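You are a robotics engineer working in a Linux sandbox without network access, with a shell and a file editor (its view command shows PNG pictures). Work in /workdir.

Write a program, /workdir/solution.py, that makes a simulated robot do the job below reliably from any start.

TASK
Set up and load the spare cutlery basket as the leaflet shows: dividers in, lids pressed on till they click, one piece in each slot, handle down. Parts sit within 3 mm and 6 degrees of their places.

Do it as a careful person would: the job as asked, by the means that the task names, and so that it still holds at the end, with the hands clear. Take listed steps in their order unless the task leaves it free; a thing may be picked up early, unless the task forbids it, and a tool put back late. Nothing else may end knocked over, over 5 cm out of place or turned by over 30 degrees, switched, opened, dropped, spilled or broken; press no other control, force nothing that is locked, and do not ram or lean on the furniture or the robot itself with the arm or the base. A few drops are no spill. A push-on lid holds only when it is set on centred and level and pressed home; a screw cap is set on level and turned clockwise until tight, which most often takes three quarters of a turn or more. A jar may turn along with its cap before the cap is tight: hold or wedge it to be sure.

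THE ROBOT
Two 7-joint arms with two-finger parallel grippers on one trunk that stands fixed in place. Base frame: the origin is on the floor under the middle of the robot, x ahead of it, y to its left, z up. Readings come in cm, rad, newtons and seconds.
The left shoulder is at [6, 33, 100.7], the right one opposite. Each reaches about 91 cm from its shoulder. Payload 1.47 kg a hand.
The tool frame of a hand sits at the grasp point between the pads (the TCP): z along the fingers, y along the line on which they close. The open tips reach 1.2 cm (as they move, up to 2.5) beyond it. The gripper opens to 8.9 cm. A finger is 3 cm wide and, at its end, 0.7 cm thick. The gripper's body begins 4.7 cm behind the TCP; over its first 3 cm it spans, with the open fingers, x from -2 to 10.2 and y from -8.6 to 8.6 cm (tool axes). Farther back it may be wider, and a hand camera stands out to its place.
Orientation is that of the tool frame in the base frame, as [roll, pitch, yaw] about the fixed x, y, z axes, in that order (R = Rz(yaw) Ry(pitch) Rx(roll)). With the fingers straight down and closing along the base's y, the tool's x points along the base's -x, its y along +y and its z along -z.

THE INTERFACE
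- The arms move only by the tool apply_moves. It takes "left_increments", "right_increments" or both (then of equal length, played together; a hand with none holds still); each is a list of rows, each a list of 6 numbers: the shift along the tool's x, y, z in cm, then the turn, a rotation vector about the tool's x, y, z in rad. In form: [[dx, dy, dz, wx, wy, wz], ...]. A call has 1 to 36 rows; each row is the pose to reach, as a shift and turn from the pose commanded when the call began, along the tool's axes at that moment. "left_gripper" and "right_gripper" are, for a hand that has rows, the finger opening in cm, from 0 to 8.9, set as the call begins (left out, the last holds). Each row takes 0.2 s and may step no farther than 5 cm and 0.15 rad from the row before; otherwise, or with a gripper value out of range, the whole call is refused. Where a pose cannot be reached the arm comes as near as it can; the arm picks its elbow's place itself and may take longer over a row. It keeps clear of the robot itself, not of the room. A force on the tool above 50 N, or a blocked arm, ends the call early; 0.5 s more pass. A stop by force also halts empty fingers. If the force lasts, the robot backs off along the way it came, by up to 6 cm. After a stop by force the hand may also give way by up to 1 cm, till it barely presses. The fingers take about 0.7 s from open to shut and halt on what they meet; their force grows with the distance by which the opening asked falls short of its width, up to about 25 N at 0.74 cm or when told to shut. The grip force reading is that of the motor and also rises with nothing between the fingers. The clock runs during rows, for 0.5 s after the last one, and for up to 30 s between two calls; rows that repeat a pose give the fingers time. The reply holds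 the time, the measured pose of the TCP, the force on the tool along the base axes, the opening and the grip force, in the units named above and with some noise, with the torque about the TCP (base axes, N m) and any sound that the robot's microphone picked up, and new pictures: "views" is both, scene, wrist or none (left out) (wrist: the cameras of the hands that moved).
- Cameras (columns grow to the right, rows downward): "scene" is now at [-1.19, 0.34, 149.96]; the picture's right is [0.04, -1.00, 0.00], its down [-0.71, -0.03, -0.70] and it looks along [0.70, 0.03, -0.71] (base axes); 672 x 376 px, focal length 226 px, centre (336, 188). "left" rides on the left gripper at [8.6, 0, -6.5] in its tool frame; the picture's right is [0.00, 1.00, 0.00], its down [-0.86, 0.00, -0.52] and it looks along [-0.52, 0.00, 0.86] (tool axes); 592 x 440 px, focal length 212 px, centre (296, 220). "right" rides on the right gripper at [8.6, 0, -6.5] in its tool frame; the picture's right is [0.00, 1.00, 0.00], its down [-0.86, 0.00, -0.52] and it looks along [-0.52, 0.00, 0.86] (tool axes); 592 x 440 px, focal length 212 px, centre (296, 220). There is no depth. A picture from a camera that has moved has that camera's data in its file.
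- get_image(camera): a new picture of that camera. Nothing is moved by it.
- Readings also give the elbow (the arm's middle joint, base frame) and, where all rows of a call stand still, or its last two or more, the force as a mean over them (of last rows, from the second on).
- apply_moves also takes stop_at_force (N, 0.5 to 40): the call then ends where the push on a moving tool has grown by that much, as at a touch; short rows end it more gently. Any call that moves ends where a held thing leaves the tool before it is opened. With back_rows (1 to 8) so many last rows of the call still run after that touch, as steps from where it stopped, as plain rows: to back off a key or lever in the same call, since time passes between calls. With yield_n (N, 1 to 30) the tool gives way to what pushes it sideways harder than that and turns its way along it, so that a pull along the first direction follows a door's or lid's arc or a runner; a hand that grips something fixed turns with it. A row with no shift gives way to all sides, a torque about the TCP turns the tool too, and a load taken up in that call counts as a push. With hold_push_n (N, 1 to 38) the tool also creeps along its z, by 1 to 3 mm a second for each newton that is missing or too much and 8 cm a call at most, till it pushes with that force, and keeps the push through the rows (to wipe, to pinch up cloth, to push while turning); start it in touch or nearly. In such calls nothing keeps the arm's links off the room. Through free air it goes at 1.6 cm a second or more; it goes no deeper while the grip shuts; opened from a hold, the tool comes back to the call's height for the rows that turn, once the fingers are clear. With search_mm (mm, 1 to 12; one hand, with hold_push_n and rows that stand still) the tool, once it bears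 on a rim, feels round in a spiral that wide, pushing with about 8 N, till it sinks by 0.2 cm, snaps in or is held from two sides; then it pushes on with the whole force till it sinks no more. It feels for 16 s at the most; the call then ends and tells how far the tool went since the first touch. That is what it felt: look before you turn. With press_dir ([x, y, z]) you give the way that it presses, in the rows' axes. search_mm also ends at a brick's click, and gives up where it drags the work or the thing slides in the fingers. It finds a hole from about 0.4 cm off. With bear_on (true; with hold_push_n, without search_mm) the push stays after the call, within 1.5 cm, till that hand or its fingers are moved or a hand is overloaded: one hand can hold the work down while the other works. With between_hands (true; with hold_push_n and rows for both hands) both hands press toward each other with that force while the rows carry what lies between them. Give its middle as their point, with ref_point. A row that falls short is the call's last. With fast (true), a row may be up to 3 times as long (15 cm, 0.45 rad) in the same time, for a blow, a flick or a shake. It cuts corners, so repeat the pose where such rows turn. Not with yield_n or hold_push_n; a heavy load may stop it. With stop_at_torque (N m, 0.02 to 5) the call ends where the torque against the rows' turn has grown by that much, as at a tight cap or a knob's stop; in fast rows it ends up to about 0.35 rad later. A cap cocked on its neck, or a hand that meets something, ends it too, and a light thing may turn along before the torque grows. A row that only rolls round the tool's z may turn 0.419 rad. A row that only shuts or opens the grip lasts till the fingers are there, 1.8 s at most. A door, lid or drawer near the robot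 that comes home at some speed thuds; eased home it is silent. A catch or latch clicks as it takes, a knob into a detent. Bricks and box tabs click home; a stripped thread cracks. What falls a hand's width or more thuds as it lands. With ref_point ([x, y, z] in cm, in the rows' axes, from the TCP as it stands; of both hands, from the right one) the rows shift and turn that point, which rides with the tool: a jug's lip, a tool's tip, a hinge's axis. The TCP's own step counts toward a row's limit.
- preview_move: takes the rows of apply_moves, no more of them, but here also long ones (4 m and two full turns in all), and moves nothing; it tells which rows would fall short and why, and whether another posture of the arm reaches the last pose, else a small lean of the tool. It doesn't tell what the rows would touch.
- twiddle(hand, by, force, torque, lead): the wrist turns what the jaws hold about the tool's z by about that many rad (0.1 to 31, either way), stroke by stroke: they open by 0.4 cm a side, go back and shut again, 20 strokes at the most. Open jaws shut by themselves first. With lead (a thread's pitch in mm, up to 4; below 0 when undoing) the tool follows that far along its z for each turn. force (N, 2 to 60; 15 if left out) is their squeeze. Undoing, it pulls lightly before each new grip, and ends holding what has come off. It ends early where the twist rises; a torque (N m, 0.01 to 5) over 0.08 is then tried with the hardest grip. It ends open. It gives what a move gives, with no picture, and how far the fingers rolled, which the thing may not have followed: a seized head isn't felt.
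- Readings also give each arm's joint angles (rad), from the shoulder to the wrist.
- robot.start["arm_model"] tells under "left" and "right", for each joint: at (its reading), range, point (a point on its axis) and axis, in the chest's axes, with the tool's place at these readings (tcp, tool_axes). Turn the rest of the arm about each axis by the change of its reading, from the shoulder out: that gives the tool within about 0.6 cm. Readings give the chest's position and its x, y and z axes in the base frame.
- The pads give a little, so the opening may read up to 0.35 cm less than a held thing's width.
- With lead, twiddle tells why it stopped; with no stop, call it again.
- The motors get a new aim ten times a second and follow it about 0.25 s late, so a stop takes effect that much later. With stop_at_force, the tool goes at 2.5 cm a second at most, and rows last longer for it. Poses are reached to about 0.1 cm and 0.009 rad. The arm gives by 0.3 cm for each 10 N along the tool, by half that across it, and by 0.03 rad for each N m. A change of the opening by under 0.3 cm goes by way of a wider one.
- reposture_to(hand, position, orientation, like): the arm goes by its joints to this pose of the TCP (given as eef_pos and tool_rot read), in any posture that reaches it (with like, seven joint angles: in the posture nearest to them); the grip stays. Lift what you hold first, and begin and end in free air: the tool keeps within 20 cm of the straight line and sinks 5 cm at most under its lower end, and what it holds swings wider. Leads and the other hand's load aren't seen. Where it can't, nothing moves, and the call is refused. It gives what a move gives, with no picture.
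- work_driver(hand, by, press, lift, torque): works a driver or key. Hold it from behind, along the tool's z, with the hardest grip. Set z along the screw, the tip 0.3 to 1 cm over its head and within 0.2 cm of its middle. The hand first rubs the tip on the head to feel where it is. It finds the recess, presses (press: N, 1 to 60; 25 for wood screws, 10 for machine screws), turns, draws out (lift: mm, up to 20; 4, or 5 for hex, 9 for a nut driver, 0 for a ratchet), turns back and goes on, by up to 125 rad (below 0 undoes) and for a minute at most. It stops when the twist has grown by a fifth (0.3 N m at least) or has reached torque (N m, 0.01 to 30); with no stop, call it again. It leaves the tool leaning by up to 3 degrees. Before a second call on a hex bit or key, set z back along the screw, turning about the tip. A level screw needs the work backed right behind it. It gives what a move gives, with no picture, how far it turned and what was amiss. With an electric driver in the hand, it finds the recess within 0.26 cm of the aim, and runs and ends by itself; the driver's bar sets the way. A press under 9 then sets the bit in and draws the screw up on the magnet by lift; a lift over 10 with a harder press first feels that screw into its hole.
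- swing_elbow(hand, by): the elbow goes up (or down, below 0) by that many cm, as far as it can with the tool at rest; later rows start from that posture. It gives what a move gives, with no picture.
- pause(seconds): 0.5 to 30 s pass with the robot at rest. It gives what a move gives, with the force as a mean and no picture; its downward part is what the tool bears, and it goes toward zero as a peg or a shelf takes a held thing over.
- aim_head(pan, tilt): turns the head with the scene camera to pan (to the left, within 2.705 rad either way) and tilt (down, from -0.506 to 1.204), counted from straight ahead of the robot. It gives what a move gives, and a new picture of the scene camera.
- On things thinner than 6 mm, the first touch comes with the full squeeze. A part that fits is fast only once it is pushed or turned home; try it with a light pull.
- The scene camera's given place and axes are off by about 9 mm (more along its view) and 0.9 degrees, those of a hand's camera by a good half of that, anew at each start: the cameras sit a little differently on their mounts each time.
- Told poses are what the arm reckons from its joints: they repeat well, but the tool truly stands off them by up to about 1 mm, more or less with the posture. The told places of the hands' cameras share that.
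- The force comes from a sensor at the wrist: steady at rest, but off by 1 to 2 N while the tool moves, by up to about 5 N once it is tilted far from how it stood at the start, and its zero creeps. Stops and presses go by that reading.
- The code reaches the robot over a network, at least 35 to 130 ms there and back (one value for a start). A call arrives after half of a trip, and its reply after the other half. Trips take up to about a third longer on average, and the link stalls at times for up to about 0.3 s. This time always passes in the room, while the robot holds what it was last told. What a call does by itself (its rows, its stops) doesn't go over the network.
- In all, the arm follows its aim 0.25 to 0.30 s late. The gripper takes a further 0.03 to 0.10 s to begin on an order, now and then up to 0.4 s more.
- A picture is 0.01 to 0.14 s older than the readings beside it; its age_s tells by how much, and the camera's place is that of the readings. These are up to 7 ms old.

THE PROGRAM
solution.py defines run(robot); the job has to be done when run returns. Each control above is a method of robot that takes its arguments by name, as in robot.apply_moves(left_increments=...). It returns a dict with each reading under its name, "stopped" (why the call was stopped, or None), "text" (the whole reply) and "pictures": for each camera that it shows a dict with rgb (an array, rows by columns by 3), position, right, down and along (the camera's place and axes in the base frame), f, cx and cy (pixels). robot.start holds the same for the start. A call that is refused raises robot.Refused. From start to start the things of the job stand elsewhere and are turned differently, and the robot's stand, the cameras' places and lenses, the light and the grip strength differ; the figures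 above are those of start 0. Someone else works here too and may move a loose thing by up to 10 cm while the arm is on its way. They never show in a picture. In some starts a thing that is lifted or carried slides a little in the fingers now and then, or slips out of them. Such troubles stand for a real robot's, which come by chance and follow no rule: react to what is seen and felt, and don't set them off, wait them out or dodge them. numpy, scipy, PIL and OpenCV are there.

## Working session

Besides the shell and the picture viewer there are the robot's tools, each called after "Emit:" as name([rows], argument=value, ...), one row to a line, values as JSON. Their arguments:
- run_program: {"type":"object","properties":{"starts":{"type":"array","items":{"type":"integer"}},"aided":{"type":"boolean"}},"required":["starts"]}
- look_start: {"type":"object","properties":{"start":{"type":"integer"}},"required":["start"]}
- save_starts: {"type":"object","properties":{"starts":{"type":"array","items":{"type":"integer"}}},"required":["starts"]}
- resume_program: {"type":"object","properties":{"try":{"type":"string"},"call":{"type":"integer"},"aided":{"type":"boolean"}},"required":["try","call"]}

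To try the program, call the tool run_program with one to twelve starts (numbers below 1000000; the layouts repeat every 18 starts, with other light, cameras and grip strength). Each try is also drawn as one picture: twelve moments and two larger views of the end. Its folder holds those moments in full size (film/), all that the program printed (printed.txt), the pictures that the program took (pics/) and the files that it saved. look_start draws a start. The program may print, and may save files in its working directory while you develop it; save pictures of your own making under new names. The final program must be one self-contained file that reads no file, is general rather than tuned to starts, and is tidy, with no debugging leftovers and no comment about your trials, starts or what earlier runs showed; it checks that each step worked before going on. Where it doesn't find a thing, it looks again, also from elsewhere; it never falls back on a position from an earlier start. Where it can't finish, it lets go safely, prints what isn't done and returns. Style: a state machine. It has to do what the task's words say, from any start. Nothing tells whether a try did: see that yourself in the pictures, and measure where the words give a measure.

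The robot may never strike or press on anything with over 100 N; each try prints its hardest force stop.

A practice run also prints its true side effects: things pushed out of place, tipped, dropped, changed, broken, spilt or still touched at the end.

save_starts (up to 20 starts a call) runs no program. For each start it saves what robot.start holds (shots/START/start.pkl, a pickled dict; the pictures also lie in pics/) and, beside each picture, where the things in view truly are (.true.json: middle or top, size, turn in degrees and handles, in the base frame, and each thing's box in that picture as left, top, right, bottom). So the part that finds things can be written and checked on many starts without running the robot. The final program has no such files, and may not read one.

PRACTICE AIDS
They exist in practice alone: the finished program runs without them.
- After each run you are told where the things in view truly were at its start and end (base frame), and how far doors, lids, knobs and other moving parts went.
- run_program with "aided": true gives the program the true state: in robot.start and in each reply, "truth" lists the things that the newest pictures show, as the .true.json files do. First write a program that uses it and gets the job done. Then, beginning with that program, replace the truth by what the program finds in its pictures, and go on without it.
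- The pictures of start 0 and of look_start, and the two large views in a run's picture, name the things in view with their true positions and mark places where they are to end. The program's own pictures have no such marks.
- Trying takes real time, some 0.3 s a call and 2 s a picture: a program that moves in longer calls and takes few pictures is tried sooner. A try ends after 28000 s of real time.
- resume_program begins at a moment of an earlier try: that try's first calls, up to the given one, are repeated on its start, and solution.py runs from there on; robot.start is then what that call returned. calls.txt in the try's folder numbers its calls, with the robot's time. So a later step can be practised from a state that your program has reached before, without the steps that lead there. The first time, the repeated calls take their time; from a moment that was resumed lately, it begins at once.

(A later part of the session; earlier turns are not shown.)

```bash
cd /workdir && cat src/e_bench.py
```

```text
# ---------------------------------------------------------------- what is known of the table

TABLE = box((25, 130), (-90, 90), (MAT_Z - 10, MAT_Z))
# In the frame of the basket as first found: where loose parts may lie, the room that the leaflet may
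# take up, and the wall to the right of the table.
WORKTOP = box((-23.5, 10.5), (-58, 58), (-1, 1))
LEAFLET = box((10.5, 45), (-35, 35), (0, 27))
WALL = box((-90, 45), (-80, -64.5), (-70, 90))


def middle_of(part):
    return placed(part.pose, part.kind.boxes[0].pose[:3, 3])


def settled(pose):
    """A part's measured pose, taken as level unless it clearly tilts."""
    return pose if pose[2, 2] < np.cos(np.radians(3.5)) else levelled(pose, pose[2, 3])


def is_new(part, others):
    return clearance([middle_of(part)], [one for other in others for one in other.boxes()]) > 0.6


class Bench:
    """The basket, the parts that are in it and those that are loose, as last seen."""

    def __init__(self):
        self.basket = self.home = self.front = None
        self.loose, self.holders, self.stands, self.fitted = [], [], [], []

    @property
    def worktop(self):
        return boxes_at(self.home, [WORKTOP])[0]

    def loaded_basket(self):
        return boxes_at(self.basket, BASKET.body) + [one for part in self.fitted for one in part.boxes(self.basket)]

    def obstacles(self, but=None):
        """Everything on the table but one loose part."""
        if self.basket is None:
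            return [box((25, 130), (-90, 90), (MAT_Z, MAT_Z + 12))]
        loose = [one for part in self.loose if part is not but for one in part.boxes()]
        return self.holders + boxes_at(self.home, [LEAFLET, WALL]) + self.loaded_basket() + loose

    def note_loose(self, parts):
        """Take these for the loose parts; the first ones seen also tell where the stands and rails are."""
        self.loose = sorted(parts, key=lambda part: -part.pose[1, 3])
        if self.front is None:
            self.holders = [one for part in parts for one in boxes_at(settled(part.pose), part.kind.holder)]
            dividers = [part.pose[:3, 3] for part in parts if part.kind is DIVIDER]
            self.front = shift(*np.median(dividers or [placed(self.basket, (-16, 0, 0))], axis=0)[:2], MAT_Z)

    def gather(self, parts, view, kind, middle_y, half_y):
        """Add to some parts the other loose ones of a kind that a picture shows in a stretch of the table."""
        centre = placed(self.home, (-8, middle_y, 0))[:2]
        for pose in find_parts(view, kind, centre, (24, half_y), self.loaded_basket()):
            if is_new(Part(kind, pose), parts):
                parts.append(Part(kind, pose))

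    def standing(self, frame):
        """The boxes of the cutlery that stands in the basket."""
        return [one for part in self.fitted if part.kind in PIECES for one in part.boxes(frame)]

    def fit_basket(self, view, guess, spread, screens=()):
        assembly = Assembly([(part.kind, part.pose) for part in self.fitted if part.kind not in PIECES])
        screens = list(screens) + self.standing(guess)
        return surest(refine([view], guess, assembly, spread, screens, reach, shift(z=BASKET.top)) for reach in (4, 10))

    def find_basket(self, view, centre):
        """Look for the basket all round a place; tells whether it is there."""
        guesses = guess_baskets(view, centre) + ([] if self.basket is None else [self.basket])
        pose, share = surest(self.fit_basket(view, guess, (1, 1, 0.7, 1, 1, 3)) for guess in guesses)
        if share > 0.55:
            self.basket = levelled(pose @ shift(z=BASKET.top), MAT_Z)
            self.home = self.basket if self.home is None else self.home
        return share > 0.55

    def sight_basket(self, view, screens=()):
        """The basket's pose as this picture shows it."""
        fit = self.fit_basket(view, self.basket, (0.5, 0.5, 0.15, 0.3, 0.3, 2), screens)
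        if fit.share < 0.5:
            raise Displaced("the basket is not where it was")
        self.basket = levelled(fit.pose @ shift(z=BASKET.top), MAT_Z)
        return levelled(fit.pose @ shift(z=BASKET.top), fit.pose[2, 3])

    def sight_lid(self, view, place):
        """The basket's pose, that of a lid near this place in the basket's frame, and the share seen of it."""
        basket = self.sight_basket(view, boxes_at(self.basket @ place, LID.boxes, 0.2))
        fit = refine([view], basket @ place, LID, (0.4, 0.4, 0.4, 3, 3, 3))
        return basket, inverse(basket) @ fit.pose, fit.share

    def sight_loose(self, view, part, expected):
        """A loose part's pose from close by; of poses that are the same for it, the one nearest to expected."""
        kind, centre = part.kind, middle_of(part)
        if kind is DIVIDER and part.fallen:
            fit = match_mesh([view], expected, expected @ kind.boxes[0].pose, (0.5, 0.1, 0.5, 1.5, 3, 1.5))
            near = [fit.pose if fit.share > PLAIN_MESH else expected]
        else:
            near = [pose for pose in find_parts(view, kind, centre[:2], (9, 9), self.loaded_basket(), expected)
                    if np.linalg.norm(middle_of(Part(kind, pose)) - centre) < 2]
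        if not near:
            raise Trouble(f"the {kind.name} is not where it was")
        props = boxes_at(self.basket, BASKET.body)
        pose = resting_pose(view, near[0], kind, props) @ face_up(expected) if kind in PIECES else settled(near[0])
        return min((pose @ turn("z", flip) for flip in kind.flips), key=lambda one: apart(one, expected)[1])


# ---------------------------------------------------------------- planning

# Which arm takes which loose part, by which end and which of its grips; and whether it only lays the part
# down to be taken anew.
Plan = namedtuple("Plan", "cost arm part flip grip relay", defaults=(None, None, 0, 0, False))
# The grip with which the other hand takes a part over, and the pose in which it is offered.
Passing = namedtuple("Passing", "cost grip offer", defaults=(None, None))


def camera_at(place, way, lean):
    """The tool's pose that puts its camera at a place, toward the heading way and leaning that way."""
    return shift(*place) @ turn("z", way) @ tool_over(0, 0, lean, depth=0) @ shift(-8.6, 0, 6.5)


def crowding(points, obstacles, wanted):
    """A cost for points that come nearer to something than wanted; infinite where they touch."""
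    room = clearance(points, obstacles)
    return 3 * max(1 - room / wanted, 0) if room > 0 else np.inf


def reach_costs(arm, tools, distance):
    """The arm's greatest strain on the way to each tool pose from that far back."""
    goals = np.array([backed(tool, distance * part) for tool in tools for part in (0, 0.5, 1)])
    return arm.linkage.strains(goals).reshape(-1, 3).max(1) if len(goals) else np.zeros(0)


def grip_costs(arm, pose, grips):
    """How well the arm can hold a part at this pose with each grip."""
    return reach_costs(arm, [pose @ grip.tool for grip in grips], 10) + [grip.dislike for grip in grips]


def approach_cost(kind, pose, grip, obstacles):
    """How close the open hand comes to other things on its way to a grip; infinite if there is no room."""
    tool = pose @ grip.tool
    if np.isinf(grip.dislike) or tool[2, 2] > -0.6:
        return np.inf
    if placed(tool, hand_skin(grip.width))[:, 2].min() < floor_under(kind, pose) - 0.05:
        return np.inf
    way = [placed(backed(tool, distance), hand_skin(grip.opening)) for distance in (-grip.sink, 3)]
    return crowding(np.vstack(way), obstacles, 0.6)


def cheapest(options, costs, aim):
    if not np.isfinite(costs).any():
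        raise NoWay(f"there is no way to {aim}")
    return options[int(np.argmin(costs))]


def ways_to_take(bench, arms, part, tried):
    """Plans that only pick a part up, each with its grip; one like a tool pose already tried costs more."""
    def hindrance(grip):
        repeats = sum(np.less(apart(pose @ grip.tool, tool), (1.2, 8)).all() for tool in tried)
        return approach_cost(kind, pose, grip, obstacles) + 1.5 * repeats

    kind, obstacles, ways = part.kind, bench.obstacles(but=part), []
    for flip in kind.flips:
        pose = settled(part.pose) @ turn("z", flip)
        grips = kind.grips(pose)
        costs = [hindrance(grip) if grip.dislike < MAKESHIFT else np.inf for grip in grips]
        if min(costs) >= 1.5:
            costs = [hindrance(grip) for grip in grips]
        free = np.flatnonzero(np.isfinite(costs))
        for arm in arms:
            strains = grip_costs(arm, pose, [grips[index] for index in free])
            ways += [(Plan(costs[index] + strain, arm, part, flip, index), grips[index])
                     for index, strain in zip(free, strains)]
    return sorted(ways, key=lambda way: way[0].cost)


def plan_passing(bench, giver, held, taker, step, most=np.inf):
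    """The cheapest way to hand over a part held with some grip and put it in, unless that costs more than most."""
    grips, giving = step.kind.last_grips(), boxes_at(held.tool, hand_boxes(held.opening))
    costs = (np.minimum(grip_costs(taker, bench.basket @ step.place, grips), 20)
             + [crowding(placed(grip.tool, hand_skin(grip.opening)), giving, 1.5) for grip in grips])
    cost, grip = costs.min(), grips[costs.argmin()]
    if cost + 0.5 >= most:
        return Passing(np.inf)
    offers = [bench.front @ offer for offer in step.kind.offers(taker.sign, held)]
    points, obstacles = skin(giving + boxes_at(grip.tool, hand_boxes(grip.opening)), 1.5), [TABLE] + bench.obstacles()
    wrists = placed(held.tool, (0, 0, -20)) - placed(grip.tool, (0, 0, -20))
    crossing = [max(12 - giver.sign * offer[1, :3] @ wrists, 0) for offer in offers]
    costs = (reach_costs(giver, [offer @ held.tool for offer in offers], 5)
             + reach_costs(taker, [offer @ grip.tool for offer in offers], 8)
             + [crowding(placed(offer, points), obstacles, 2.5) for offer in offers] + crossing)
    return Passing(cost + costs.min(), grip, offers[costs.argmin()])


def plan_step(bench, arms, step, tried):
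    """The cheapest plan for a step.  Parts are preferred in their order, and a fallen one before the rest."""
    kind, place, best = step.kind, bench.basket @ step.place, Plan(np.inf)
    relaying = min(grip_costs(arm, place, kind.last_grips()).min() for arm in arms) + (3 if kind is LID else 5)
    for index, part in enumerate(part for part in bench.loose if part.kind is kind):
        rank = index + 3 * (not part.fallen)
        for plan, grip in ways_to_take(bench, arms, part, tried) if best.cost > rank + 4 else []:
            cost, taker = plan.cost + rank, arms[plan.arm is arms[0]]
            if cost >= best.cost:
                break
            if grip.last:
                placing = grip_costs(plan.arm, place, [grip])[0]
            else:
                placing = plan_passing(bench, plan.arm, grip, taker, step, min(best.cost - cost, relaying)).cost
            plan = plan._replace(cost=cost + min(placing, relaying), relay=relaying < placing)
            best = min(best, plan, key=lambda one: one.cost)
    return best


def plan_turning(bench, arm, goal):
    """Where a load can be turned on its way to a goal, so that it is carried low: at the side, if there is room."""
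    beside = shift(y=arm.pose[1, 3] - goal[1, 3]) @ goal
    crowded = crowding(placed(beside, skin(arm.boxes(), 1.5)), [TABLE] + bench.obstacles(), 3.0)
    fit = apart(beside, goal)[0] > 8 and not crowded and arm.linkage.strains(np.array([beside]))[0] < 1
    return beside if fit else None


def plan_spot(bench, arm, taker):
    """Where an arm can put its load for the taker to pick it up: in a stand, or on a free spot of the table."""
    kind, obstacles = arm.load.kind, bench.obstacles()
    if kind is DIVIDER and arm.opening < 1:
        spots = [stand @ turn("z", flip) for stand in bench.stands for flip in kind.flips]
        obstacles = [one for one in obstacles if not any(one is holder for holder in bench.holders)]
    else:
        spots = [bench.front @ shift(x, y) @ lying
                 for x in (0, -2.5, 4) for y in range(-48, 49, 6) for lying in kind.lying]
    spots = [spot for spot in spots if arm.holding_at(spot)[2, 2] < 0]
    tools = [arm.setting_down(spot) for spot in spots]
    points = np.vstack([hand_skin(arm.grip.opening), skin(arm.load.boxes(), 0.35)])
    costs = reach_costs(arm, tools, 6) + [(tool @ arm.load.pose - spot)[2, 3] ** 2 for tool, spot in zip(tools, spots)]
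    for index in np.flatnonzero(np.isfinite(costs)):
        costs[index] += crowding(placed(tools[index], points), obstacles, 1.0)
        costs[index] += 0.02 * np.linalg.norm(spots[index][:2, 3] - bench.front[:2, 3])
    best, least = None, np.inf
    for index in np.argsort(costs):
        if costs[index] + 1 < least:
            ways = ways_to_take(bench, [taker], Part(kind, spots[index]), [])
            cost = costs[index] + min([plan.cost for plan, _ in ways] + [10])
            best, least = (spots[index], cost) if cost < least else (best, least)
    if best is None:
        raise NoWay(f"there is no way to lay the {kind.name} down")
    return best


def plan_drag(bench, arms, part):
    """How to pull a part to where there is room to grip it: the arm, the tool's pose on it, and the shift."""
    kind, middle, obstacles = part.kind, middle_of(part), bench.obstacles(but=part)
    points = skin(part.boxes(shift(z=0.3)), 0.5)
    least_room = min(clearance(points, obstacles) - 0.05, 0)

    def pull_cost(pull):
        x, y, _ = placed(inverse(bench.worktop.pose) @ pull, middle)
        room = clearance(np.vstack([points + share * pull[:3, 3] for share in (0.5, 1)]), obstacles)
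        if room < least_room or not within(x, y, *bench.worktop.half[:2] - 4):
            return np.inf
        pose = pull @ part.pose
        gripping = min(approach_cost(kind, pose, grip, obstacles) + grip.dislike for grip in kind.grips(pose))
        return min(gripping, 10) - min(room, 2) + 0.2 * np.linalg.norm(pull[:3, 3])

    pulls = [shift(*placed(turn("z", way), (length, 0, 0))) for length in (2.5, 5) for way in range(0, 360, 30)]
    pull = cheapest(pulls, [pull_cost(pull) for pull in pulls], f"take a {kind.name}")
    options = [(arm, shift(*middle) @ turn("z", way) @ tool_over(0, kind.boxes[0].half.min() + corner_drop(lean), lean))
               for arm in arms for way in (0, 45, -45, 90, -90) for lean in (0, 15, 30, 45)]
    costs = [reach_costs(arm, [tool, pull @ tool], 8).max()
             + crowding(np.vstack([placed(one, hand_skin(0.0)) for one in (tool, pull @ tool)]), obstacles, 1.0)
             for arm, tool in options]
    return *cheapest(options, costs, f"reach a {kind.name}"), pull
```

```bash
cd /workdir && cat src/f_job.py
```

```text
# ---------------------------------------------------------------- the job

class State(Enum):
    FIND_BASKET = auto()
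    CALIBRATE = auto()
    INSPECT = auto()
    SEARCH = auto()
    SURVEY = auto()
    CHOOSE = auto()
    DRAG = auto()
    PICK = auto()
    LAY_DOWN = auto()
    INSERT_DIVIDER = auto()
    SET_LID = auto()
    PRESS_LID = auto()
    HAND_OVER = auto()
    INSERT_PIECE = auto()
    RECOVER = auto()
    FINISH = auto()
    DONE = auto()


# For each step: how often it may go wrong, how often a grip may be set about, and how often the table is searched.
MOST_TROUBLES, MOST_TRIES, MOST_SEARCHES = 10, 18, 3


class Job:
    """The state machine.  Each state has a method of its name, which gives the next state."""

    def __init__(self, robot):
        link = Link(robot)
        self.arms = [Arm(link, "left"), Arm(link, "right")]
        self.bench, self.todo = Bench(), list(STEPS)
        self.parked, self.calibrated = [], []
        self.plan = self.arm = None
        self.troubles, self.tried, self.searches, self.overview = [], [], 0, []

    def run(self, state=State.FIND_BASKET):
        while state is not State.DONE:
            try:
                state = getattr(self, state.name.lower())()
            except Exception as trouble:
                print(f"{self.todo[0].label if self.todo else 'at the end'}: {trouble}")
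                self.troubles.append(trouble)
                state = State.DONE if state is State.FINISH else State.RECOVER

    # ------------------------------------------------------------ helpers

    @property
    def step(self):
        return self.todo[0]

    def other(self, arm):
        return self.arms[arm is self.arms[0]]

    def hands(self):
        return [one for arm in self.arms for one in boxes_at(arm.pose, hand_boxes(arm.opening), 0.15)]

    def lacking(self, kind, parts):
        """Whether fewer of a kind are among these parts than are still needed."""
        return sum(part.kind is kind for part in parts) < sum(step.kind is kind for step in self.todo)

    def go(self, arm, goal):
        """Bring one hand to a pose, with the other out of the way unless it offers a part."""
        other = self.other(arm)
        if not other.load:
            self.park(other)
        self.parked = [side for side in self.parked if side != arm.side]
        arm.travel(goal, [TABLE] + self.bench.obstacles() + boxes_at(other.pose, other.boxes()))

    def park(self, arm):
        if arm.side not in self.parked:
            other = self.other(arm)
            arm.travel(camera_at((40, 40 * arm.sign, MAT_Z + 39), -40 * arm.sign, 15),
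                       [TABLE] + self.bench.obstacles() + boxes_at(other.pose, other.boxes()))
            self.parked.append(arm.side)

    def look_from(self, place, lean=31):
        """A picture from a place, straight down unless the hand leans more, by the hand that gets there best."""
        arms = [arm for arm in self.arms if arm.load] or self.arms
        options = [(arm, camera_at(place, way, lean)) for arm in arms for way in (0, -35 * arm.sign)]
        costs = [arm.linkage.strains(np.array([tool]))[0] + 0.02 * abs(place[1] - 33 * arm.sign)
                 + 0.01 * abs(heading(tool)) for arm, tool in options]
        arm, tool = cheapest(options, costs, "look there")
        if not arm.load:
            arm.open(0.0)
        self.go(arm, tool)
        return arm.look()

    def lid_place(self):
        """Where the lid of this step's bay lies on the basket."""
        return next(part.pose for part in self.bench.fitted
                    if part.kind is LID and abs(part.pose[1, 3] - self.step.place[1, 3]) < 1)

    def pressing(self, arm, pose):
        """The tool's pose with its finger tips on top of this step's divider or lid, near the middle."""
        top = self.step.kind.top
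        presses = [Grip(tool_over(1.5 * np.cos(np.radians(lean)), top + corner_drop(lean), lean), dislike)
                   for lean, dislike in ((20, 0.0), (30, 0.2), (42, 0.6))]
        return pose @ cheapest(presses, grip_costs(arm, pose, presses), "press there").tool

    def step_done(self, pose):
        """Note the part as fitted.  Fallen parts may have leant on it, so they are to be found anew."""
        self.bench.fitted.append(Part(self.todo.pop(0).kind, pose))
        self.bench.loose = [part for part in self.bench.loose if not part.fallen]
        self.troubles, self.tried, self.searches = [], [], 0
        return State.CHOOSE

    # ------------------------------------------------------------ finding

    def find_basket(self):
        middle = np.array((68, -4)) if self.bench.basket is None else self.bench.basket[:2, 3]
        for x, y in middle + ((0, 0), (0, 24), (0, -24), (10, 0), (-10, 0)):
            if self.bench.find_basket(self.look_from((x - 14, y, MAT_Z + 40)), (x, y)):
                if self.arm:
                    return self.use_load() if self.arm.load else State.INSPECT
                for arm in self.arms:
                    arm.linkage.wall_y = placed(self.bench.home, WALL.pose[:3, 3] + WALL.half)[1]
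                return State.CALIBRATE
        raise Trouble("the basket is nowhere to be seen")

    def calibrate(self):
        """Each hand looks at the basket's rim from several sides, to learn how its camera sits."""
        for arm in sorted(self.arms, key=lambda arm: arm.side in self.parked):
            if arm.side in self.calibrated:
                continue
            side = arm.sign
            tools = [camera_at(placed(self.bench.basket, (x, y * side, BASKET.top + z)), way * side, lean)
                     for x, y, z, way, lean in ((-5, 2, 20, 0, 31), (-10, 10, 20, -90, 45),
                                                (-18, 4, 13, -170, -35), (-11, 13, 17, 90, -10))]
            arm.open(0.0)
            views = []
            for tool, strain in zip(tools, arm.linkage.strains(np.array(tools))):
                if np.isfinite(strain):
                    self.go(arm, tool)
                    views.append(arm.look())
            arm.correction, fit = calibrate(views, self.bench.basket)
            if len(views) < 2 or fit.share < 0.62:
                raise Trouble(f"the {arm.side} camera's pictures of the basket do not agree")
            self.bench.basket = levelled(fit.pose, MAT_Z)
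            self.calibrated.append(arm.side)
        return State.SEARCH

    def inspect(self):
        """After trouble, look or feel whether this step's part has come to its place all the same."""
        arm, kind, place = self.arm, self.step.kind, self.step.place
        if kind in PIECES:
            view = self.look_from(placed(self.bench.basket, (place[0, 3] - 20, place[1, 3], 27)), lean=55)
            there = stands_out(view, kind, self.bench.sight_basket(view) @ place)
            return self.step_done(place) if there else State.SEARCH
        tool = self.pressing(arm, self.bench.basket @ place)
        arm.open(kind.press_opening)
        self.go(arm, raised(tool, 8))
        arm.move((raised(tool, 1), 0.5), (raised(tool, -1), 0.2), limit=8)
        height = arm.pose[2, 3] - tool[2, 3]
        arm.lift_off(raised(tool, max(height, 0)))
        if kind is LID:
            return State.PRESS_LID if -0.5 < height < 1.0 else State.SEARCH
        return self.step_done(place) if abs(height) < 0.45 else State.SEARCH

    def search(self):
        """Look the table over for loose parts, each time from other places.

        Each picture serves for the stretch below it, and for the rest where glare hides a handle from above.
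        """
        x, z, y = ((-21, 32, 33), (-12, 38, 26), (-26, 27, 38))[self.searches % 3]
        bench, wanted, parts = self.bench, self.step.kind, []
        self.searches, self.overview = self.searches + 1, []
        stretches = [(y, 33), (0, 0), (-y, -33)]
        for camera_y, middle_y in stretches[::-1] if "left" in self.parked else stretches:
            self.overview.append(self.look_from(placed(bench.home, (x, camera_y, z))))
            for kind in {step.kind for step in self.todo}:
                bench.gather(parts, self.overview[-1], kind, middle_y, 26 if middle_y else 16)
        for view in self.overview:
            if wanted in PIECES and self.lacking(wanted, parts):
                bench.gather(parts, view, wanted, 0, 59)
        covered = [part for part in bench.loose if part.kind is not wanted and self.lacking(part.kind, parts)
                   and is_new(part, parts)]
        if wanted not in PIECES and len(self.troubles) > 1 and self.tried:
            parts = [part for part in parts if part.kind is not wanted or is_new(part, [self.plan.part])]
        bench.note_loose(parts + covered)
        return State.SURVEY if wanted not in PIECES and self.lacking(wanted, parts) else State.CHOOSE

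    def survey(self):
        """Look from several sides at grey that no known part explains: a missing part may have fallen there."""
        bench, kind = self.bench, self.step.kind
        for x, y, _ in stray_spots(self.overview, bench.obstacles(), bench.worktop)[:2]:
            views = []
            for ahead, aside, lean in ((0, 14, 20), (-7, 0, 20), (8, 0, 0), (0, -14, 20)):
                with suppress(NoWay):
                    views.append(self.look_from((x + ahead, y + aside, MAT_Z + 24), lean))
            pose = find_fallen(views, kind, (x, y), bench.obstacles(), bench.worktop) if len(views) > 1 else None
            if pose is not None:
                bench.loose.insert(0, Part(kind, pose))
            if not self.lacking(kind, bench.loose):
                break
        return State.CHOOSE

    # ------------------------------------------------------------ taking a part

    def choose(self):
        """Settle the part, arm and grip for the next step."""
        if not self.todo or len(self.tried) >= MOST_TRIES:
            return State.FINISH
        kind = self.step.kind
        if self.lacking(kind, self.bench.loose) and self.searches < MOST_SEARCHES:
            return State.SEARCH
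        if not any(part.kind is kind for part in self.bench.loose):
            raise Trouble(f"no loose {kind.name} is to be seen")
        plan = plan_step(self.bench, self.arms, self.step, self.tried)
        if np.isinf(plan.cost):
            return State.DRAG
        self.plan, self.arm, plan.arm.heard = plan, plan.arm, ""
        return State.PICK

    def drag(self):
        """With shut finger tips on its face, pull a part that no grip can reach to where there is more room."""
        part = max((part for part in self.bench.loose if part.kind is self.step.kind), key=lambda part: part.fallen)
        arm, tool, pull = plan_drag(self.bench, self.arms, part)
        self.plan, self.arm = Plan(0, arm, part), arm
        self.tried.append(tool)
        arm.open(0.0)
        self.go(arm, raised(tool, 8))
        arm.move((raised(tool, 3), 2.5))
        if arm.move((raised(tool, 1), 0.4), (raised(tool, -0.6), 0.2), limit=3):
            arm.move((pull @ arm.pose, 0.4), push=4)
        arm.move((raised(arm.pose, 8), 3))
        return State.SEARCH

    def pick(self):
        """Look at the part again from just above, then take it.  Wide open fingers first feel for the mat."""
        arm, part, kind = self.arm, self.plan.part, self.step.kind
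        planned = settled(part.pose) @ turn("z", self.plan.flip)
        grip = kind.grips(planned)[self.plan.grip]
        self.tried.append(planned @ grip.tool)
        arm.open(grip.opening)
        self.go(arm, backed(planned @ grip.tool, 9))
        part.pose = self.bench.sight_loose(arm.look(), part, planned)
        grip = kind.grips(part.pose)[self.plan.grip]
        crowded = np.isinf(approach_cost(kind, part.pose, grip, self.bench.obstacles(but=part)))
        if crowded or apart(part.pose, planned)[1] > 15:
            return State.CHOOSE
        tool, feeling = part.pose @ grip.tool, grip.sink > 0.3
        arm.move((backed(tool, 3), 3))
        touched = arm.move((backed(tool, 0.6), 0.5), (backed(tool, -(grip.sink + 0.35) * feeling), 0.2), limit=4)
        if touched:
            short = (arm.pose - tool)[:3, 3] @ (backed(tool, 1) - tool)[:3, 3] + grip.sink
            if short > grip.slack:
                raise Trouble(f"the fingers met something above the {kind.name}")
            tool = backed(tool, short - 0.6 * grip.sink + 0.05)
        if touched or feeling:
            arm.move((tool, 1))
        arm.close(Part(kind, inverse(tool) @ part.pose), grip)
        self.bench.loose.remove(part)
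        if kind is DIVIDER and not part.fallen:
            self.bench.stands.append(part.pose)
        if kind in PIECES and arm.opening < grip.width:
            # It lay on its side: laid down askew, it will topple flat.
            arm.roll_load(30)
            self.plan = self.plan._replace(relay=True)
        arm.move((raised(tool, 2), 1), (raised(tool, 6), 2.5))
        return self.use_load()

    def use_load(self):
        """The state that goes on with the part in the hand."""
        if self.plan.relay:
            return State.LAY_DOWN
        if not self.arm.grip.last:
            return State.HAND_OVER
        return {DIVIDER: State.INSERT_DIVIDER, LID: State.SET_LID}.get(self.step.kind, State.INSERT_PIECE)

    def lay_down(self):
        """Put the part down, to be taken by the other hand or anew by the same one."""
        self.set_aside(self.arm, self.other(self.plan.arm) if self.plan.relay else self.plan.arm)
        return State.CHOOSE

    def set_aside(self, arm, taker):
        """Set the load down for the taker.  A divider that does not stand there is to be found anew."""
        kind, opening, spot = arm.load.kind, arm.grip.opening, plan_spot(self.bench, arm, taker)
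        tool = arm.setting_down(spot)
        self.go(arm, raised(tool, 6))
        arm.move((raised(tool, 2), 2.5))
        arm.move((raised(tool, 0.6), 0.3), (raised(tool, -1), 0.15), limit=3)
        arm.open(opening)
        if kind is DIVIDER and Part(kind, spot).fallen:
            self.searches = 0
        else:
            self.bench.loose.insert(0, Part(kind, spot))
        arm.move((raised(tool, 8), 3))

    def hand_over(self):
        """One hand offers the part over the mat, and the other takes it with a grip for putting it in."""
        giver, taker = self.arm, self.other(self.arm)
        cost, grip, offer = plan_passing(self.bench, giver, giver.grip, taker, self.step)
        if np.isinf(cost):
            raise NoWay("there is no way to hand the part over")
        turning = plan_turning(self.bench, giver, giver.holding_at(offer))
        if turning is not None:
            with suppress(NoWay):
                self.go(giver, turning)
        self.go(giver, giver.holding_at(offer))
        taker.open(grip.opening)
        self.go(taker, offer @ grip.tool @ shift(z=-5.5))
        for leeway in (1.0, 1.0, 1.4, 2.0):
            self.sight_offer(giver, taker)
            tool = giver.pose @ giver.load.pose @ grip.tool
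            distance, angle = apart(tool, offer @ grip.tool)
            if distance < leeway and angle < 4 * leeway:
                break
            giver.move((giver.holding_at(offer), 1.5))
        else:
            raise Trouble("the part does not stay as it is offered")
        taker.move((tool @ shift(z=-3.5), 2))
        if taker.move((tool, 0.5), limit=4):
            raise Trouble("the fingers met the offered part")
        taker.close(Part(giver.load.kind, inverse(grip.tool)), grip)
        self.arm = taker
        giver.open(giver.grip.opening)
        giver.move((backed(giver.pose, 6) @ shift(z=-1), 2.5))
        return self.use_load()

    def sight_offer(self, giver, taker):
        """Measure how the offered part sits in the giver's fingers."""
        if giver.load.kind is DIVIDER:
            giver.match_divider(giver.look(), (0.4, 0.05, 0.5, 5, 12, 1))
        else:
            views, hands = (giver.look(), taker.look()), self.hands()
            against_mat = views[1].camera[2, 2] < 0
            giver.match_load(views, (1.5, 0.6, 24, 0), hands, head=against_mat)
            giver.sight_load(views[:1], (0.15, 0.2, 0.1, 0.5, 0.5, 0.7), hands, 6.0)
            if against_mat:
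                with suppress(Trouble):
                    giver.sight_load(views[1:], (0.15, 0.2, 0.1, 0.3, 1.5, 0.3), hands, 10.0, giver.load.kind.head)

    # ------------------------------------------------------------ dividers and lids

    def insert_divider(self):
        """Hold the divider over its grooves, where the other hand sees how it sits, and feel it in.

        Both cameras see the basket, by which the one's picture is brought in line with the other's.
        """
        arm, watcher, place = self.arm, self.other(self.arm), self.step.place
        mouth = BASKET.top - BASKET.floor
        above = raised(self.bench.basket @ place, mouth + 3.5)
        self.go(arm, arm.holding_at(above))
        tools = [above @ turn("z", way * watcher.sign) @ camera_at((-17, 0, 13), 0, lean)
                 for way in (-90, -70, -55) for lean in (60, 72)]
        self.go(watcher, cheapest(tools, watcher.linkage.strains(np.array(tools)), "see the divider's face"))
        for aside in [(0, 0)] + around(0.12):
            view, screens = watcher.look(), self.hands() + arm.load.boxes(arm.pose, 0.15)
            watched = self.bench.sight_basket(view, screens)
            basket = self.bench.sight_basket(arm.look(), screens)
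            view.camera = levelled(basket, 0) @ inverse(levelled(watched, 0)) @ view.camera
            arm.match_divider(view, (1, 0, 1, 0, 7, 0))
            seat = arm.holding_at(basket @ shift(*aside) @ place)
            arm.move((raised(seat, mouth + 2), 2), (raised(seat, mouth + 0.5), 1))
            if not arm.move((raised(seat, mouth - 1.2), 0.15), limit=4):
                break
            arm.move((raised(seat, mouth + 3.5), 1))
        else:
            raise Trouble("the divider does not go into its grooves")
        arm.move((raised(seat, 0.6), 0.5), (raised(seat, -0.4), 0.15), limit=6)
        if arm.pose[2, 3] > seat[2, 3] + 2:
            raise Trouble("the divider sticks half way")
        arm.open(arm.grip.opening)
        arm.move((raised(seat, 8), 3))
        view = arm.look()
        goal = self.bench.sight_basket(view) @ place
        fit = refine([view], goal, DIVIDER, (0.1, 0.3, 0.3, 0.1, 2, 2), reach=4.0, pivot=shift(z=DIVIDER.top))
        if fit.share < 0.4 or apart(fit.pose, goal)[0] > 0.5:
            raise Trouble("the divider is not seen in its grooves")
        return self.step_done(place)

    def set_lid(self):
        """Lower the lid over its two pegs; if it comes to rest on top of them, lift it and aim anew."""
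        arm, place = self.arm, self.step.place
        self.go(arm, raised(arm.holding_at(self.bench.basket @ place), 3.5))
        for aside in [(0, 0)] * 3 + around(0.12) + around(0.25):
            view = arm.look()
            arm.sight_load([view], (0.4, 0.2, 0.3, 1, 5, 1))
            basket = self.bench.sight_basket(view, arm.load.boxes(arm.pose, 0.15))
            seat = arm.holding_at(basket @ shift(*aside) @ place)
            distance, angle = apart(arm.pose, raised(seat, 3.2))
            if distance < 0.9 and angle < 2.5:
                arm.move((raised(seat, 1.3), 1))
                arm.move((raised(seat, -0.3), 0.1), limit=5)
                if arm.pose[2, 3] < seat[2, 3] + 0.5:
                    break
            arm.move((raised(seat, 3), 1))
        else:
            raise Trouble("the lid does not go over its pegs")
        arm.open(arm.grip.opening)
        arm.move((raised(seat, 7), 3))
        return State.PRESS_LID

    def press_lid(self):
        """Press on the lid's middle, beside the slot, till it clicks."""
        arm, place = self.arm, self.step.place
        basket, lid, share = self.bench.sight_lid(arm.look(), place)
        if share < 0.5 or np.linalg.norm((lid - place)[:2, 3]) > 0.35:
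            raise Trouble("the lid is not seen over its pegs")
        tool = self.pressing(arm, basket @ place)
        arm.move((raised(tool, 4), 3), grip=LID.press_opening)
        for force in (20, 30):
            arm.move((raised(tool, 0.9), 2))
            arm.move((raised(tool, -1.5), 0.12), limit=force)
            if "snap" in arm.heard or "click" in arm.heard:
                break
        else:
            raise Trouble("the lid did not click")
        arm.lift_off(tool)
        _, lid, share = self.bench.sight_lid(arm.look(), place)
        if share < 0.5 or apart(lid, place)[0] > 0.35:
            raise Trouble("the lid is not home")
        return self.step_done(shift(*lid[:2, 3], BASKET.top))

    # ------------------------------------------------------------ cutlery

    def insert_piece(self):
        """Lower the handle into its slot leaning, one corner first; draw that to the walls and right it.

        Where it touches tells how far off the lid truly is; if it then jams, it stood on the lid's top.
        """
        arm, kind, along = self.arm, self.step.kind, self.step.place[0, 3]
        slot = shift(along, 0, BASKET.floor - BASKET.top) @ turn("y", -90)
        corner = shift(along - kind.half_thickness, -kind.width / 2, LID.top)

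        def holding(x, y, z, lean=1.0):
            """The tool's pose for the handle's corner this far from its place in the slot's mouth."""
            leaning = corner @ shift(x, y, z) @ turn("y", -14 * lean) @ turn("x", 10 * lean) @ inverse(corner)
            return arm.holding_at(lid @ leaning @ raised(slot, MOUTH))

        lid = self.bench.basket @ self.lid_place()
        self.go(arm, holding(-10.5 - along, 0, 3.5))
        view = arm.look()
        arm.sight_hanging(view)
        if shows_back(view, arm.pose @ arm.load.pose, kind):
            arm.roll_load(180)
            return State.LAY_DOWN
        self.bench.sight_basket(view, arm.load.boxes(arm.pose, 0.15))
        basket = self.bench.basket
        lid = basket @ self.lid_place()
        arm.move((holding(LID.slots[-1] - along, 0.35, 3.3), 2.5), (holding(0.33, 0.35, 1.8), 1.5))
        tops = [0.0]
        for x in (0.33, 0.33, 0.33, 0.6, 0.0, 0.33):
            view = arm.look()
            arm.sight_hanging(view)
            lid, share = refine([view], basket @ self.lid_place(), LID, (0.15, 0.15, 0.01, 0.01, 0.01, 0.5),
                                arm.load.boxes(arm.pose, 0.15) + self.bench.standing(basket), 5.0)
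            if share < 0.4:
                raise Displaced("the slot is not where it was")
            lid = view.lifted(lid, corner[:3, 3], np.median(tops))
            distance, angle = apart(arm.pose, holding(0.33, 0.35, 1.8))
            if distance < 1.2 and angle < 4:
                if arm.move((holding(x, 0.35, 0.7), 0.4), (holding(x, 0.35, -1.0), 0.1), limit=2.5):
                    z = (arm.pose - holding(x, 0.35, 0))[2, 3]
                    tops.append(np.median(tops) + z)
                    lid = view.lifted(lid, corner[:3, 3], 0.8 * (z + 0.19))
                z = (arm.pose - holding(x, 0.35, 0))[2, 3]
                righting = [(holding(-0.2, -0.2, z - 0.6 * part, 1 - part), 2) for part in (0.25, 0.5, 0.75, 1)]
                if not arm.move((holding(-0.2, -0.2, z), 0.15), *righting, (holding(0, 0, z - 1.4, 0), 0.3), limit=7):
                    break
                arm.move((raised(arm.pose, 2), 0.5))
                arm.twists.clear()
            arm.move((holding(0.33, 0.35, 1.8), 1.5))
        else:
            raise Trouble("the handle does not go into its slot")
        seat, opening = arm.holding_at(lid @ slot), kind.head.width + 1.0
        hand, standing = skin(hand_boxes(opening), 0.4), self.bench.standing(basket)
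        height = next((height for height in np.arange(0.2, 4, 0.25)
                       if clearance(placed(raised(seat, height), hand), standing) > 0.4), 4.0)
        arm.move((raised(seat, height), 0.5), limit=5)
        if arm.pose[2, 3] > seat[2, 3] + height + 2:
            raise Trouble("the handle sticks in its slot")
        arm.open(opening)
        arm.move((arm.pose @ shift(z=-4), 2), (raised(arm.pose @ shift(z=-6), 2), 2.5))
        view = arm.look()
        if not stands_out(view, kind, self.bench.sight_basket(view) @ self.lid_place() @ slot):
            raise Trouble("the piece is not seen in its slot")
        return self.step_done(self.lid_place() @ slot)

    # ------------------------------------------------------------ trouble, and the end

    def clear_hands(self):
        for arm in sorted(self.arms, key=lambda arm: bool(arm.load)):
            if arm.side not in self.parked:
                arm.back_off()

    def recover(self):
        """Get the hands clear and take stock anew.  A load is put down, or by turns taken on by another way."""
        if len(self.troubles) > MOST_TROUBLES:
            return State.FINISH
        self.clear_hands()
        if not (self.arm and self.arm.load) or isinstance(self.troubles[-1], Displaced):
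            return State.FIND_BASKET
        blocked = [isinstance(trouble, NoWay) for trouble in self.troubles]
        if blocked[-1] and sum(blocked) % 2:
            self.park(self.arm)
            return self.use_load()
        return State.LAY_DOWN

    def finish(self):
        undone = [step.label for step in self.todo]
        print("Not done: " + ", ".join(undone) if undone else "The basket is set up and loaded.")
        if self.troubles:
            with suppress(Trouble):
                self.clear_hands()
        for arm in self.arms:
            try:
                if arm.load:
                    self.set_aside(arm, arm)
                self.park(arm)
            except Trouble as trouble:
                print(f"The {arm.side} hand stays where it is: {trouble}")
        return State.DONE


def run(robot):
    Job(robot).run()
```

```bash
cd /workdir && cat tmp/r3.py tmp/r7.py && cat dev/build.py && cat src/a_head.py | head -80
```

```text
import sys; sys.path.insert(0,'dev')
import lib
from lib import *
from scipy.special import ndtr
import collections
K={'divider':DIVIDER,'lid':LID,**{p.name:p for p in PIECES}}
class L: pass
def make(r):
    link=L(); link.readings=r['readings']
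    arm=Arm(link,r['side']); arm.linkage.wall_y=r['wall']; arm.load=Part(K[r['kind']],r['load']); return arm
def path(arm,route):
    before,swings,after=route; poses=[arm.pose]
    def line(a,b):
        s=step_between(a,b); n=max(int(np.linalg.norm(s[:3])/2),1)
        return [a@nudge(s*(i+1)/n) for i in range(n)]
    for p in before: poses+=line(poses[-1],p)
    q=arm.linkage.solve(np.array([poses[-1]]),np.array([arm.reading('joint angles')]),ease=(0.003,)*6)[0][0]
    for p,a in swings:
        n=max(int(np.abs(a-q).max()/0.08),2)
        poses+=list(arm.linkage.forward(np.linspace(q,a,n+1))[0][1:]); q=a
    for p in after: poses+=line(poses[-1],p)
    return np.array(poses)
def measure(r,route,arm):
    P=path(arm,route)@arm.load.pose
    pts=placed_by_each(P,skin(arm.load.kind.boxes,99))
    h=pts[:,:,2].min(1)-MAT_Z; d=pts[:,:,0].mean(1)-(r['layout'][0]-9)
    risk=ndtr(-d/(2+0.25*h))
    return h.max(),d.min(),risk.mean(),risk.sum(),len(route[1])
def load_all(): return [r for f in sorted(glob.glob('tmp/routes_*.pkl')) for r in pickle.load(open(f,'rb'))]
if __name__=='__main__':
    R=load_all(); print(len(R)); out=collections.defaultdict(list); t=time.time(); res=[]
    for r in R[::int(sys.argv[1])]:
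        arm=make(r)
        try: route=arm.route(r['goal'],[Box(*b) for b in r['obstacles']],(1,3))
        except NoWay: print('noway',r['layout'],r['kind'],r['state']); continue
        m=measure(r,route,arm); out[r['state']].append(m); res.append((r['layout'],r['kind'],r['state'],r['side'],m))
    for k,v in out.items(): v=np.array(v); print(k,len(v),'hmax',np.percentile(v[:,0],[10,50,90,100]),'dmin',np.percentile(v[:,1],[0,10,50]),'risk mean %.3f'%v[:,2].mean(),'sum %.2f'%v[:,3].mean(),'swings %.1f'%v[:,4].mean())
    print('cpu',time.time()-t); pickle.dump(res,open('tmp/r3_'+sys.argv[2]+'.pkl','wb'))
import sys; sys.path.insert(0,'tmp'); sys.path.insert(0,'dev')
from r3 import *
R=[r for r in load_all() if r['state']=='hand_over']
def advance(arm,route):
    before,swings,after=route
    pose=after[-1] if after else swings[-1][0]; q=swings[-1][1]
    if after: q=arm.linkage.solve(np.array([pose]),np.array([q]),ease=(0.003,)*6)[0][0]
    rd=dict(arm.link.readings); s=arm.side
    rd[s+'_eef_pos']=pose[:3,3]; rd[s+'_tool_rot']=Rotation.from_matrix(pose[:3,:3]).as_euler('xyz'); rd[s+'_joint angles']=q
    arm.link.readings=rd
for r in R[int(sys.argv[1])::int(sys.argv[2])]:
    obs=[Box(*b) for b in r['obstacles']]; arm=make(r); goal=r['goal']
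    base=measure(r,arm.route(goal,obs,(1,3)),arm)
    s=show(arm.pose@arm.load.pose); g=show(goal@arm.load.pose)
    line=f"{r['layout'][:2]} {r['kind'][:6]} {r['side'][0]} y {s[1]:.0f}->{g[1]:.0f} yaw {s[5]:.0f}->{g[5]:.0f} base h{base[0]:.0f} d{base[1]:.0f} r{base[3]:.1f} |"
    for f in (1.0,):
        arm=make(r); via=shift(y=f*(arm.pose[1,3]-goal[1,3]))@goal
        st=arm.linkage.strains(np.array([via,goal]))
        try:
            r1=arm.route(via,obs,(1,3)); m1=measure(r,r1,arm); advance(arm,r1)
            m2=measure(r,arm.route(goal,obs,(1,3)),arm)
            line+=f" st {st[0]:.1f}/{st[1]:.1f} h{m1[0]:.0f},{m2[0]:.0f} d{m1[1]:.0f},{m2[1]:.0f} r{m1[3]+m2[3]:.1f} |"
        except NoWay: line+=f" st {st[0]:.1f} noway |"
    print(line,flush=True)
import sys,glob
text=''.join(open(f).read() for f in sorted(glob.glob('/workdir/src/*.py')))
if len(sys.argv)>1:
    text+=open('/workdir/dev/hooks.py').read()+'\nSTOP = '+(sys.argv[2] if len(sys.argv)>2 else 'None')+'\nDROP = '+(sys.argv[3] if len(sys.argv)>3 else 'None')+'\n'
if len(sys.argv)>4: text+=open(sys.argv[4]).read()
open('/workdir/solution.py','w').write(text)
compile(text,'solution.py','exec'); print(text.count('\n'),'lines')
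"""Set up and load the spare cutlery basket: dividers, lids, then the cutlery bay by bay.

Lengths are in cm.  A pose is a 4 x 4 matrix, in the base frame unless its name says otherwise.
"""
from collections import namedtuple
from contextlib import suppress
from enum import Enum, auto
from functools import lru_cache
from itertools import product

import cv2
import numpy as np
from scipy.optimize import least_squares
from scipy.spatial.transform import Rotation


# ---------------------------------------------------------------- poses and boxes

Box = namedtuple("Box", "pose half")


def pose_of(place, axes):
    pose = np.eye(4)
    pose[:3, :3], pose[:3, 3] = axes, place
    return pose


def shift(x=0.0, y=0.0, z=0.0):
    return pose_of((x, y, z), np.eye(3))


def turn(axis, degrees):
    return pose_of((0, 0, 0), Rotation.from_euler(axis, degrees, degrees=True).as_matrix())


def nudge(step):
    """The pose for a shift and a rotation vector (six numbers)."""
    return pose_of(step[:3], Rotation.from_rotvec(step[3:6]).as_matrix())


def nudges(steps):
    poses = np.tile(np.eye(4), (len(steps), 1, 1))
    poses[:, :3, :3], poses[:, :3, 3] = Rotation.from_rotvec(steps[:, 3:]).as_matrix(), steps[:, :3]
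    return poses


def inverse(pose):
    return pose_of(-pose[:3, 3] @ pose[:3, :3], pose[:3, :3].T)


def step_between(first, second):
    """Shift and rotation vector from one pose to another, along the axes of the first."""
    change = inverse(first) @ second
    return np.r_[change[:3, 3], Rotation.from_matrix(change[:3, :3]).as_rotvec()]


def apart(first, second):
    """Distance and angle (degrees) between two poses."""
    step = step_between(first, second)
    return np.linalg.norm(step[:3]), np.degrees(np.linalg.norm(step[3:]))


def placed(pose, points):
    return np.asarray(points, float) @ pose[:3, :3].T + pose[:3, 3]


def placed_by_each(poses, points):
    return points @ poses[:, :3, :3].transpose(0, 2, 1) + poses[:, None, :3, 3]


def raised(pose, height):
    return shift(z=height) @ pose


def backed(tool, distance):
    """A tool's pose drawn back, as nearly upward as it can go without moving along its closing line."""
    closing = tool[:3, 1]
    return shift(*distance * unit((0, 0, 1) - closing[2] * closing)) @ tool
```

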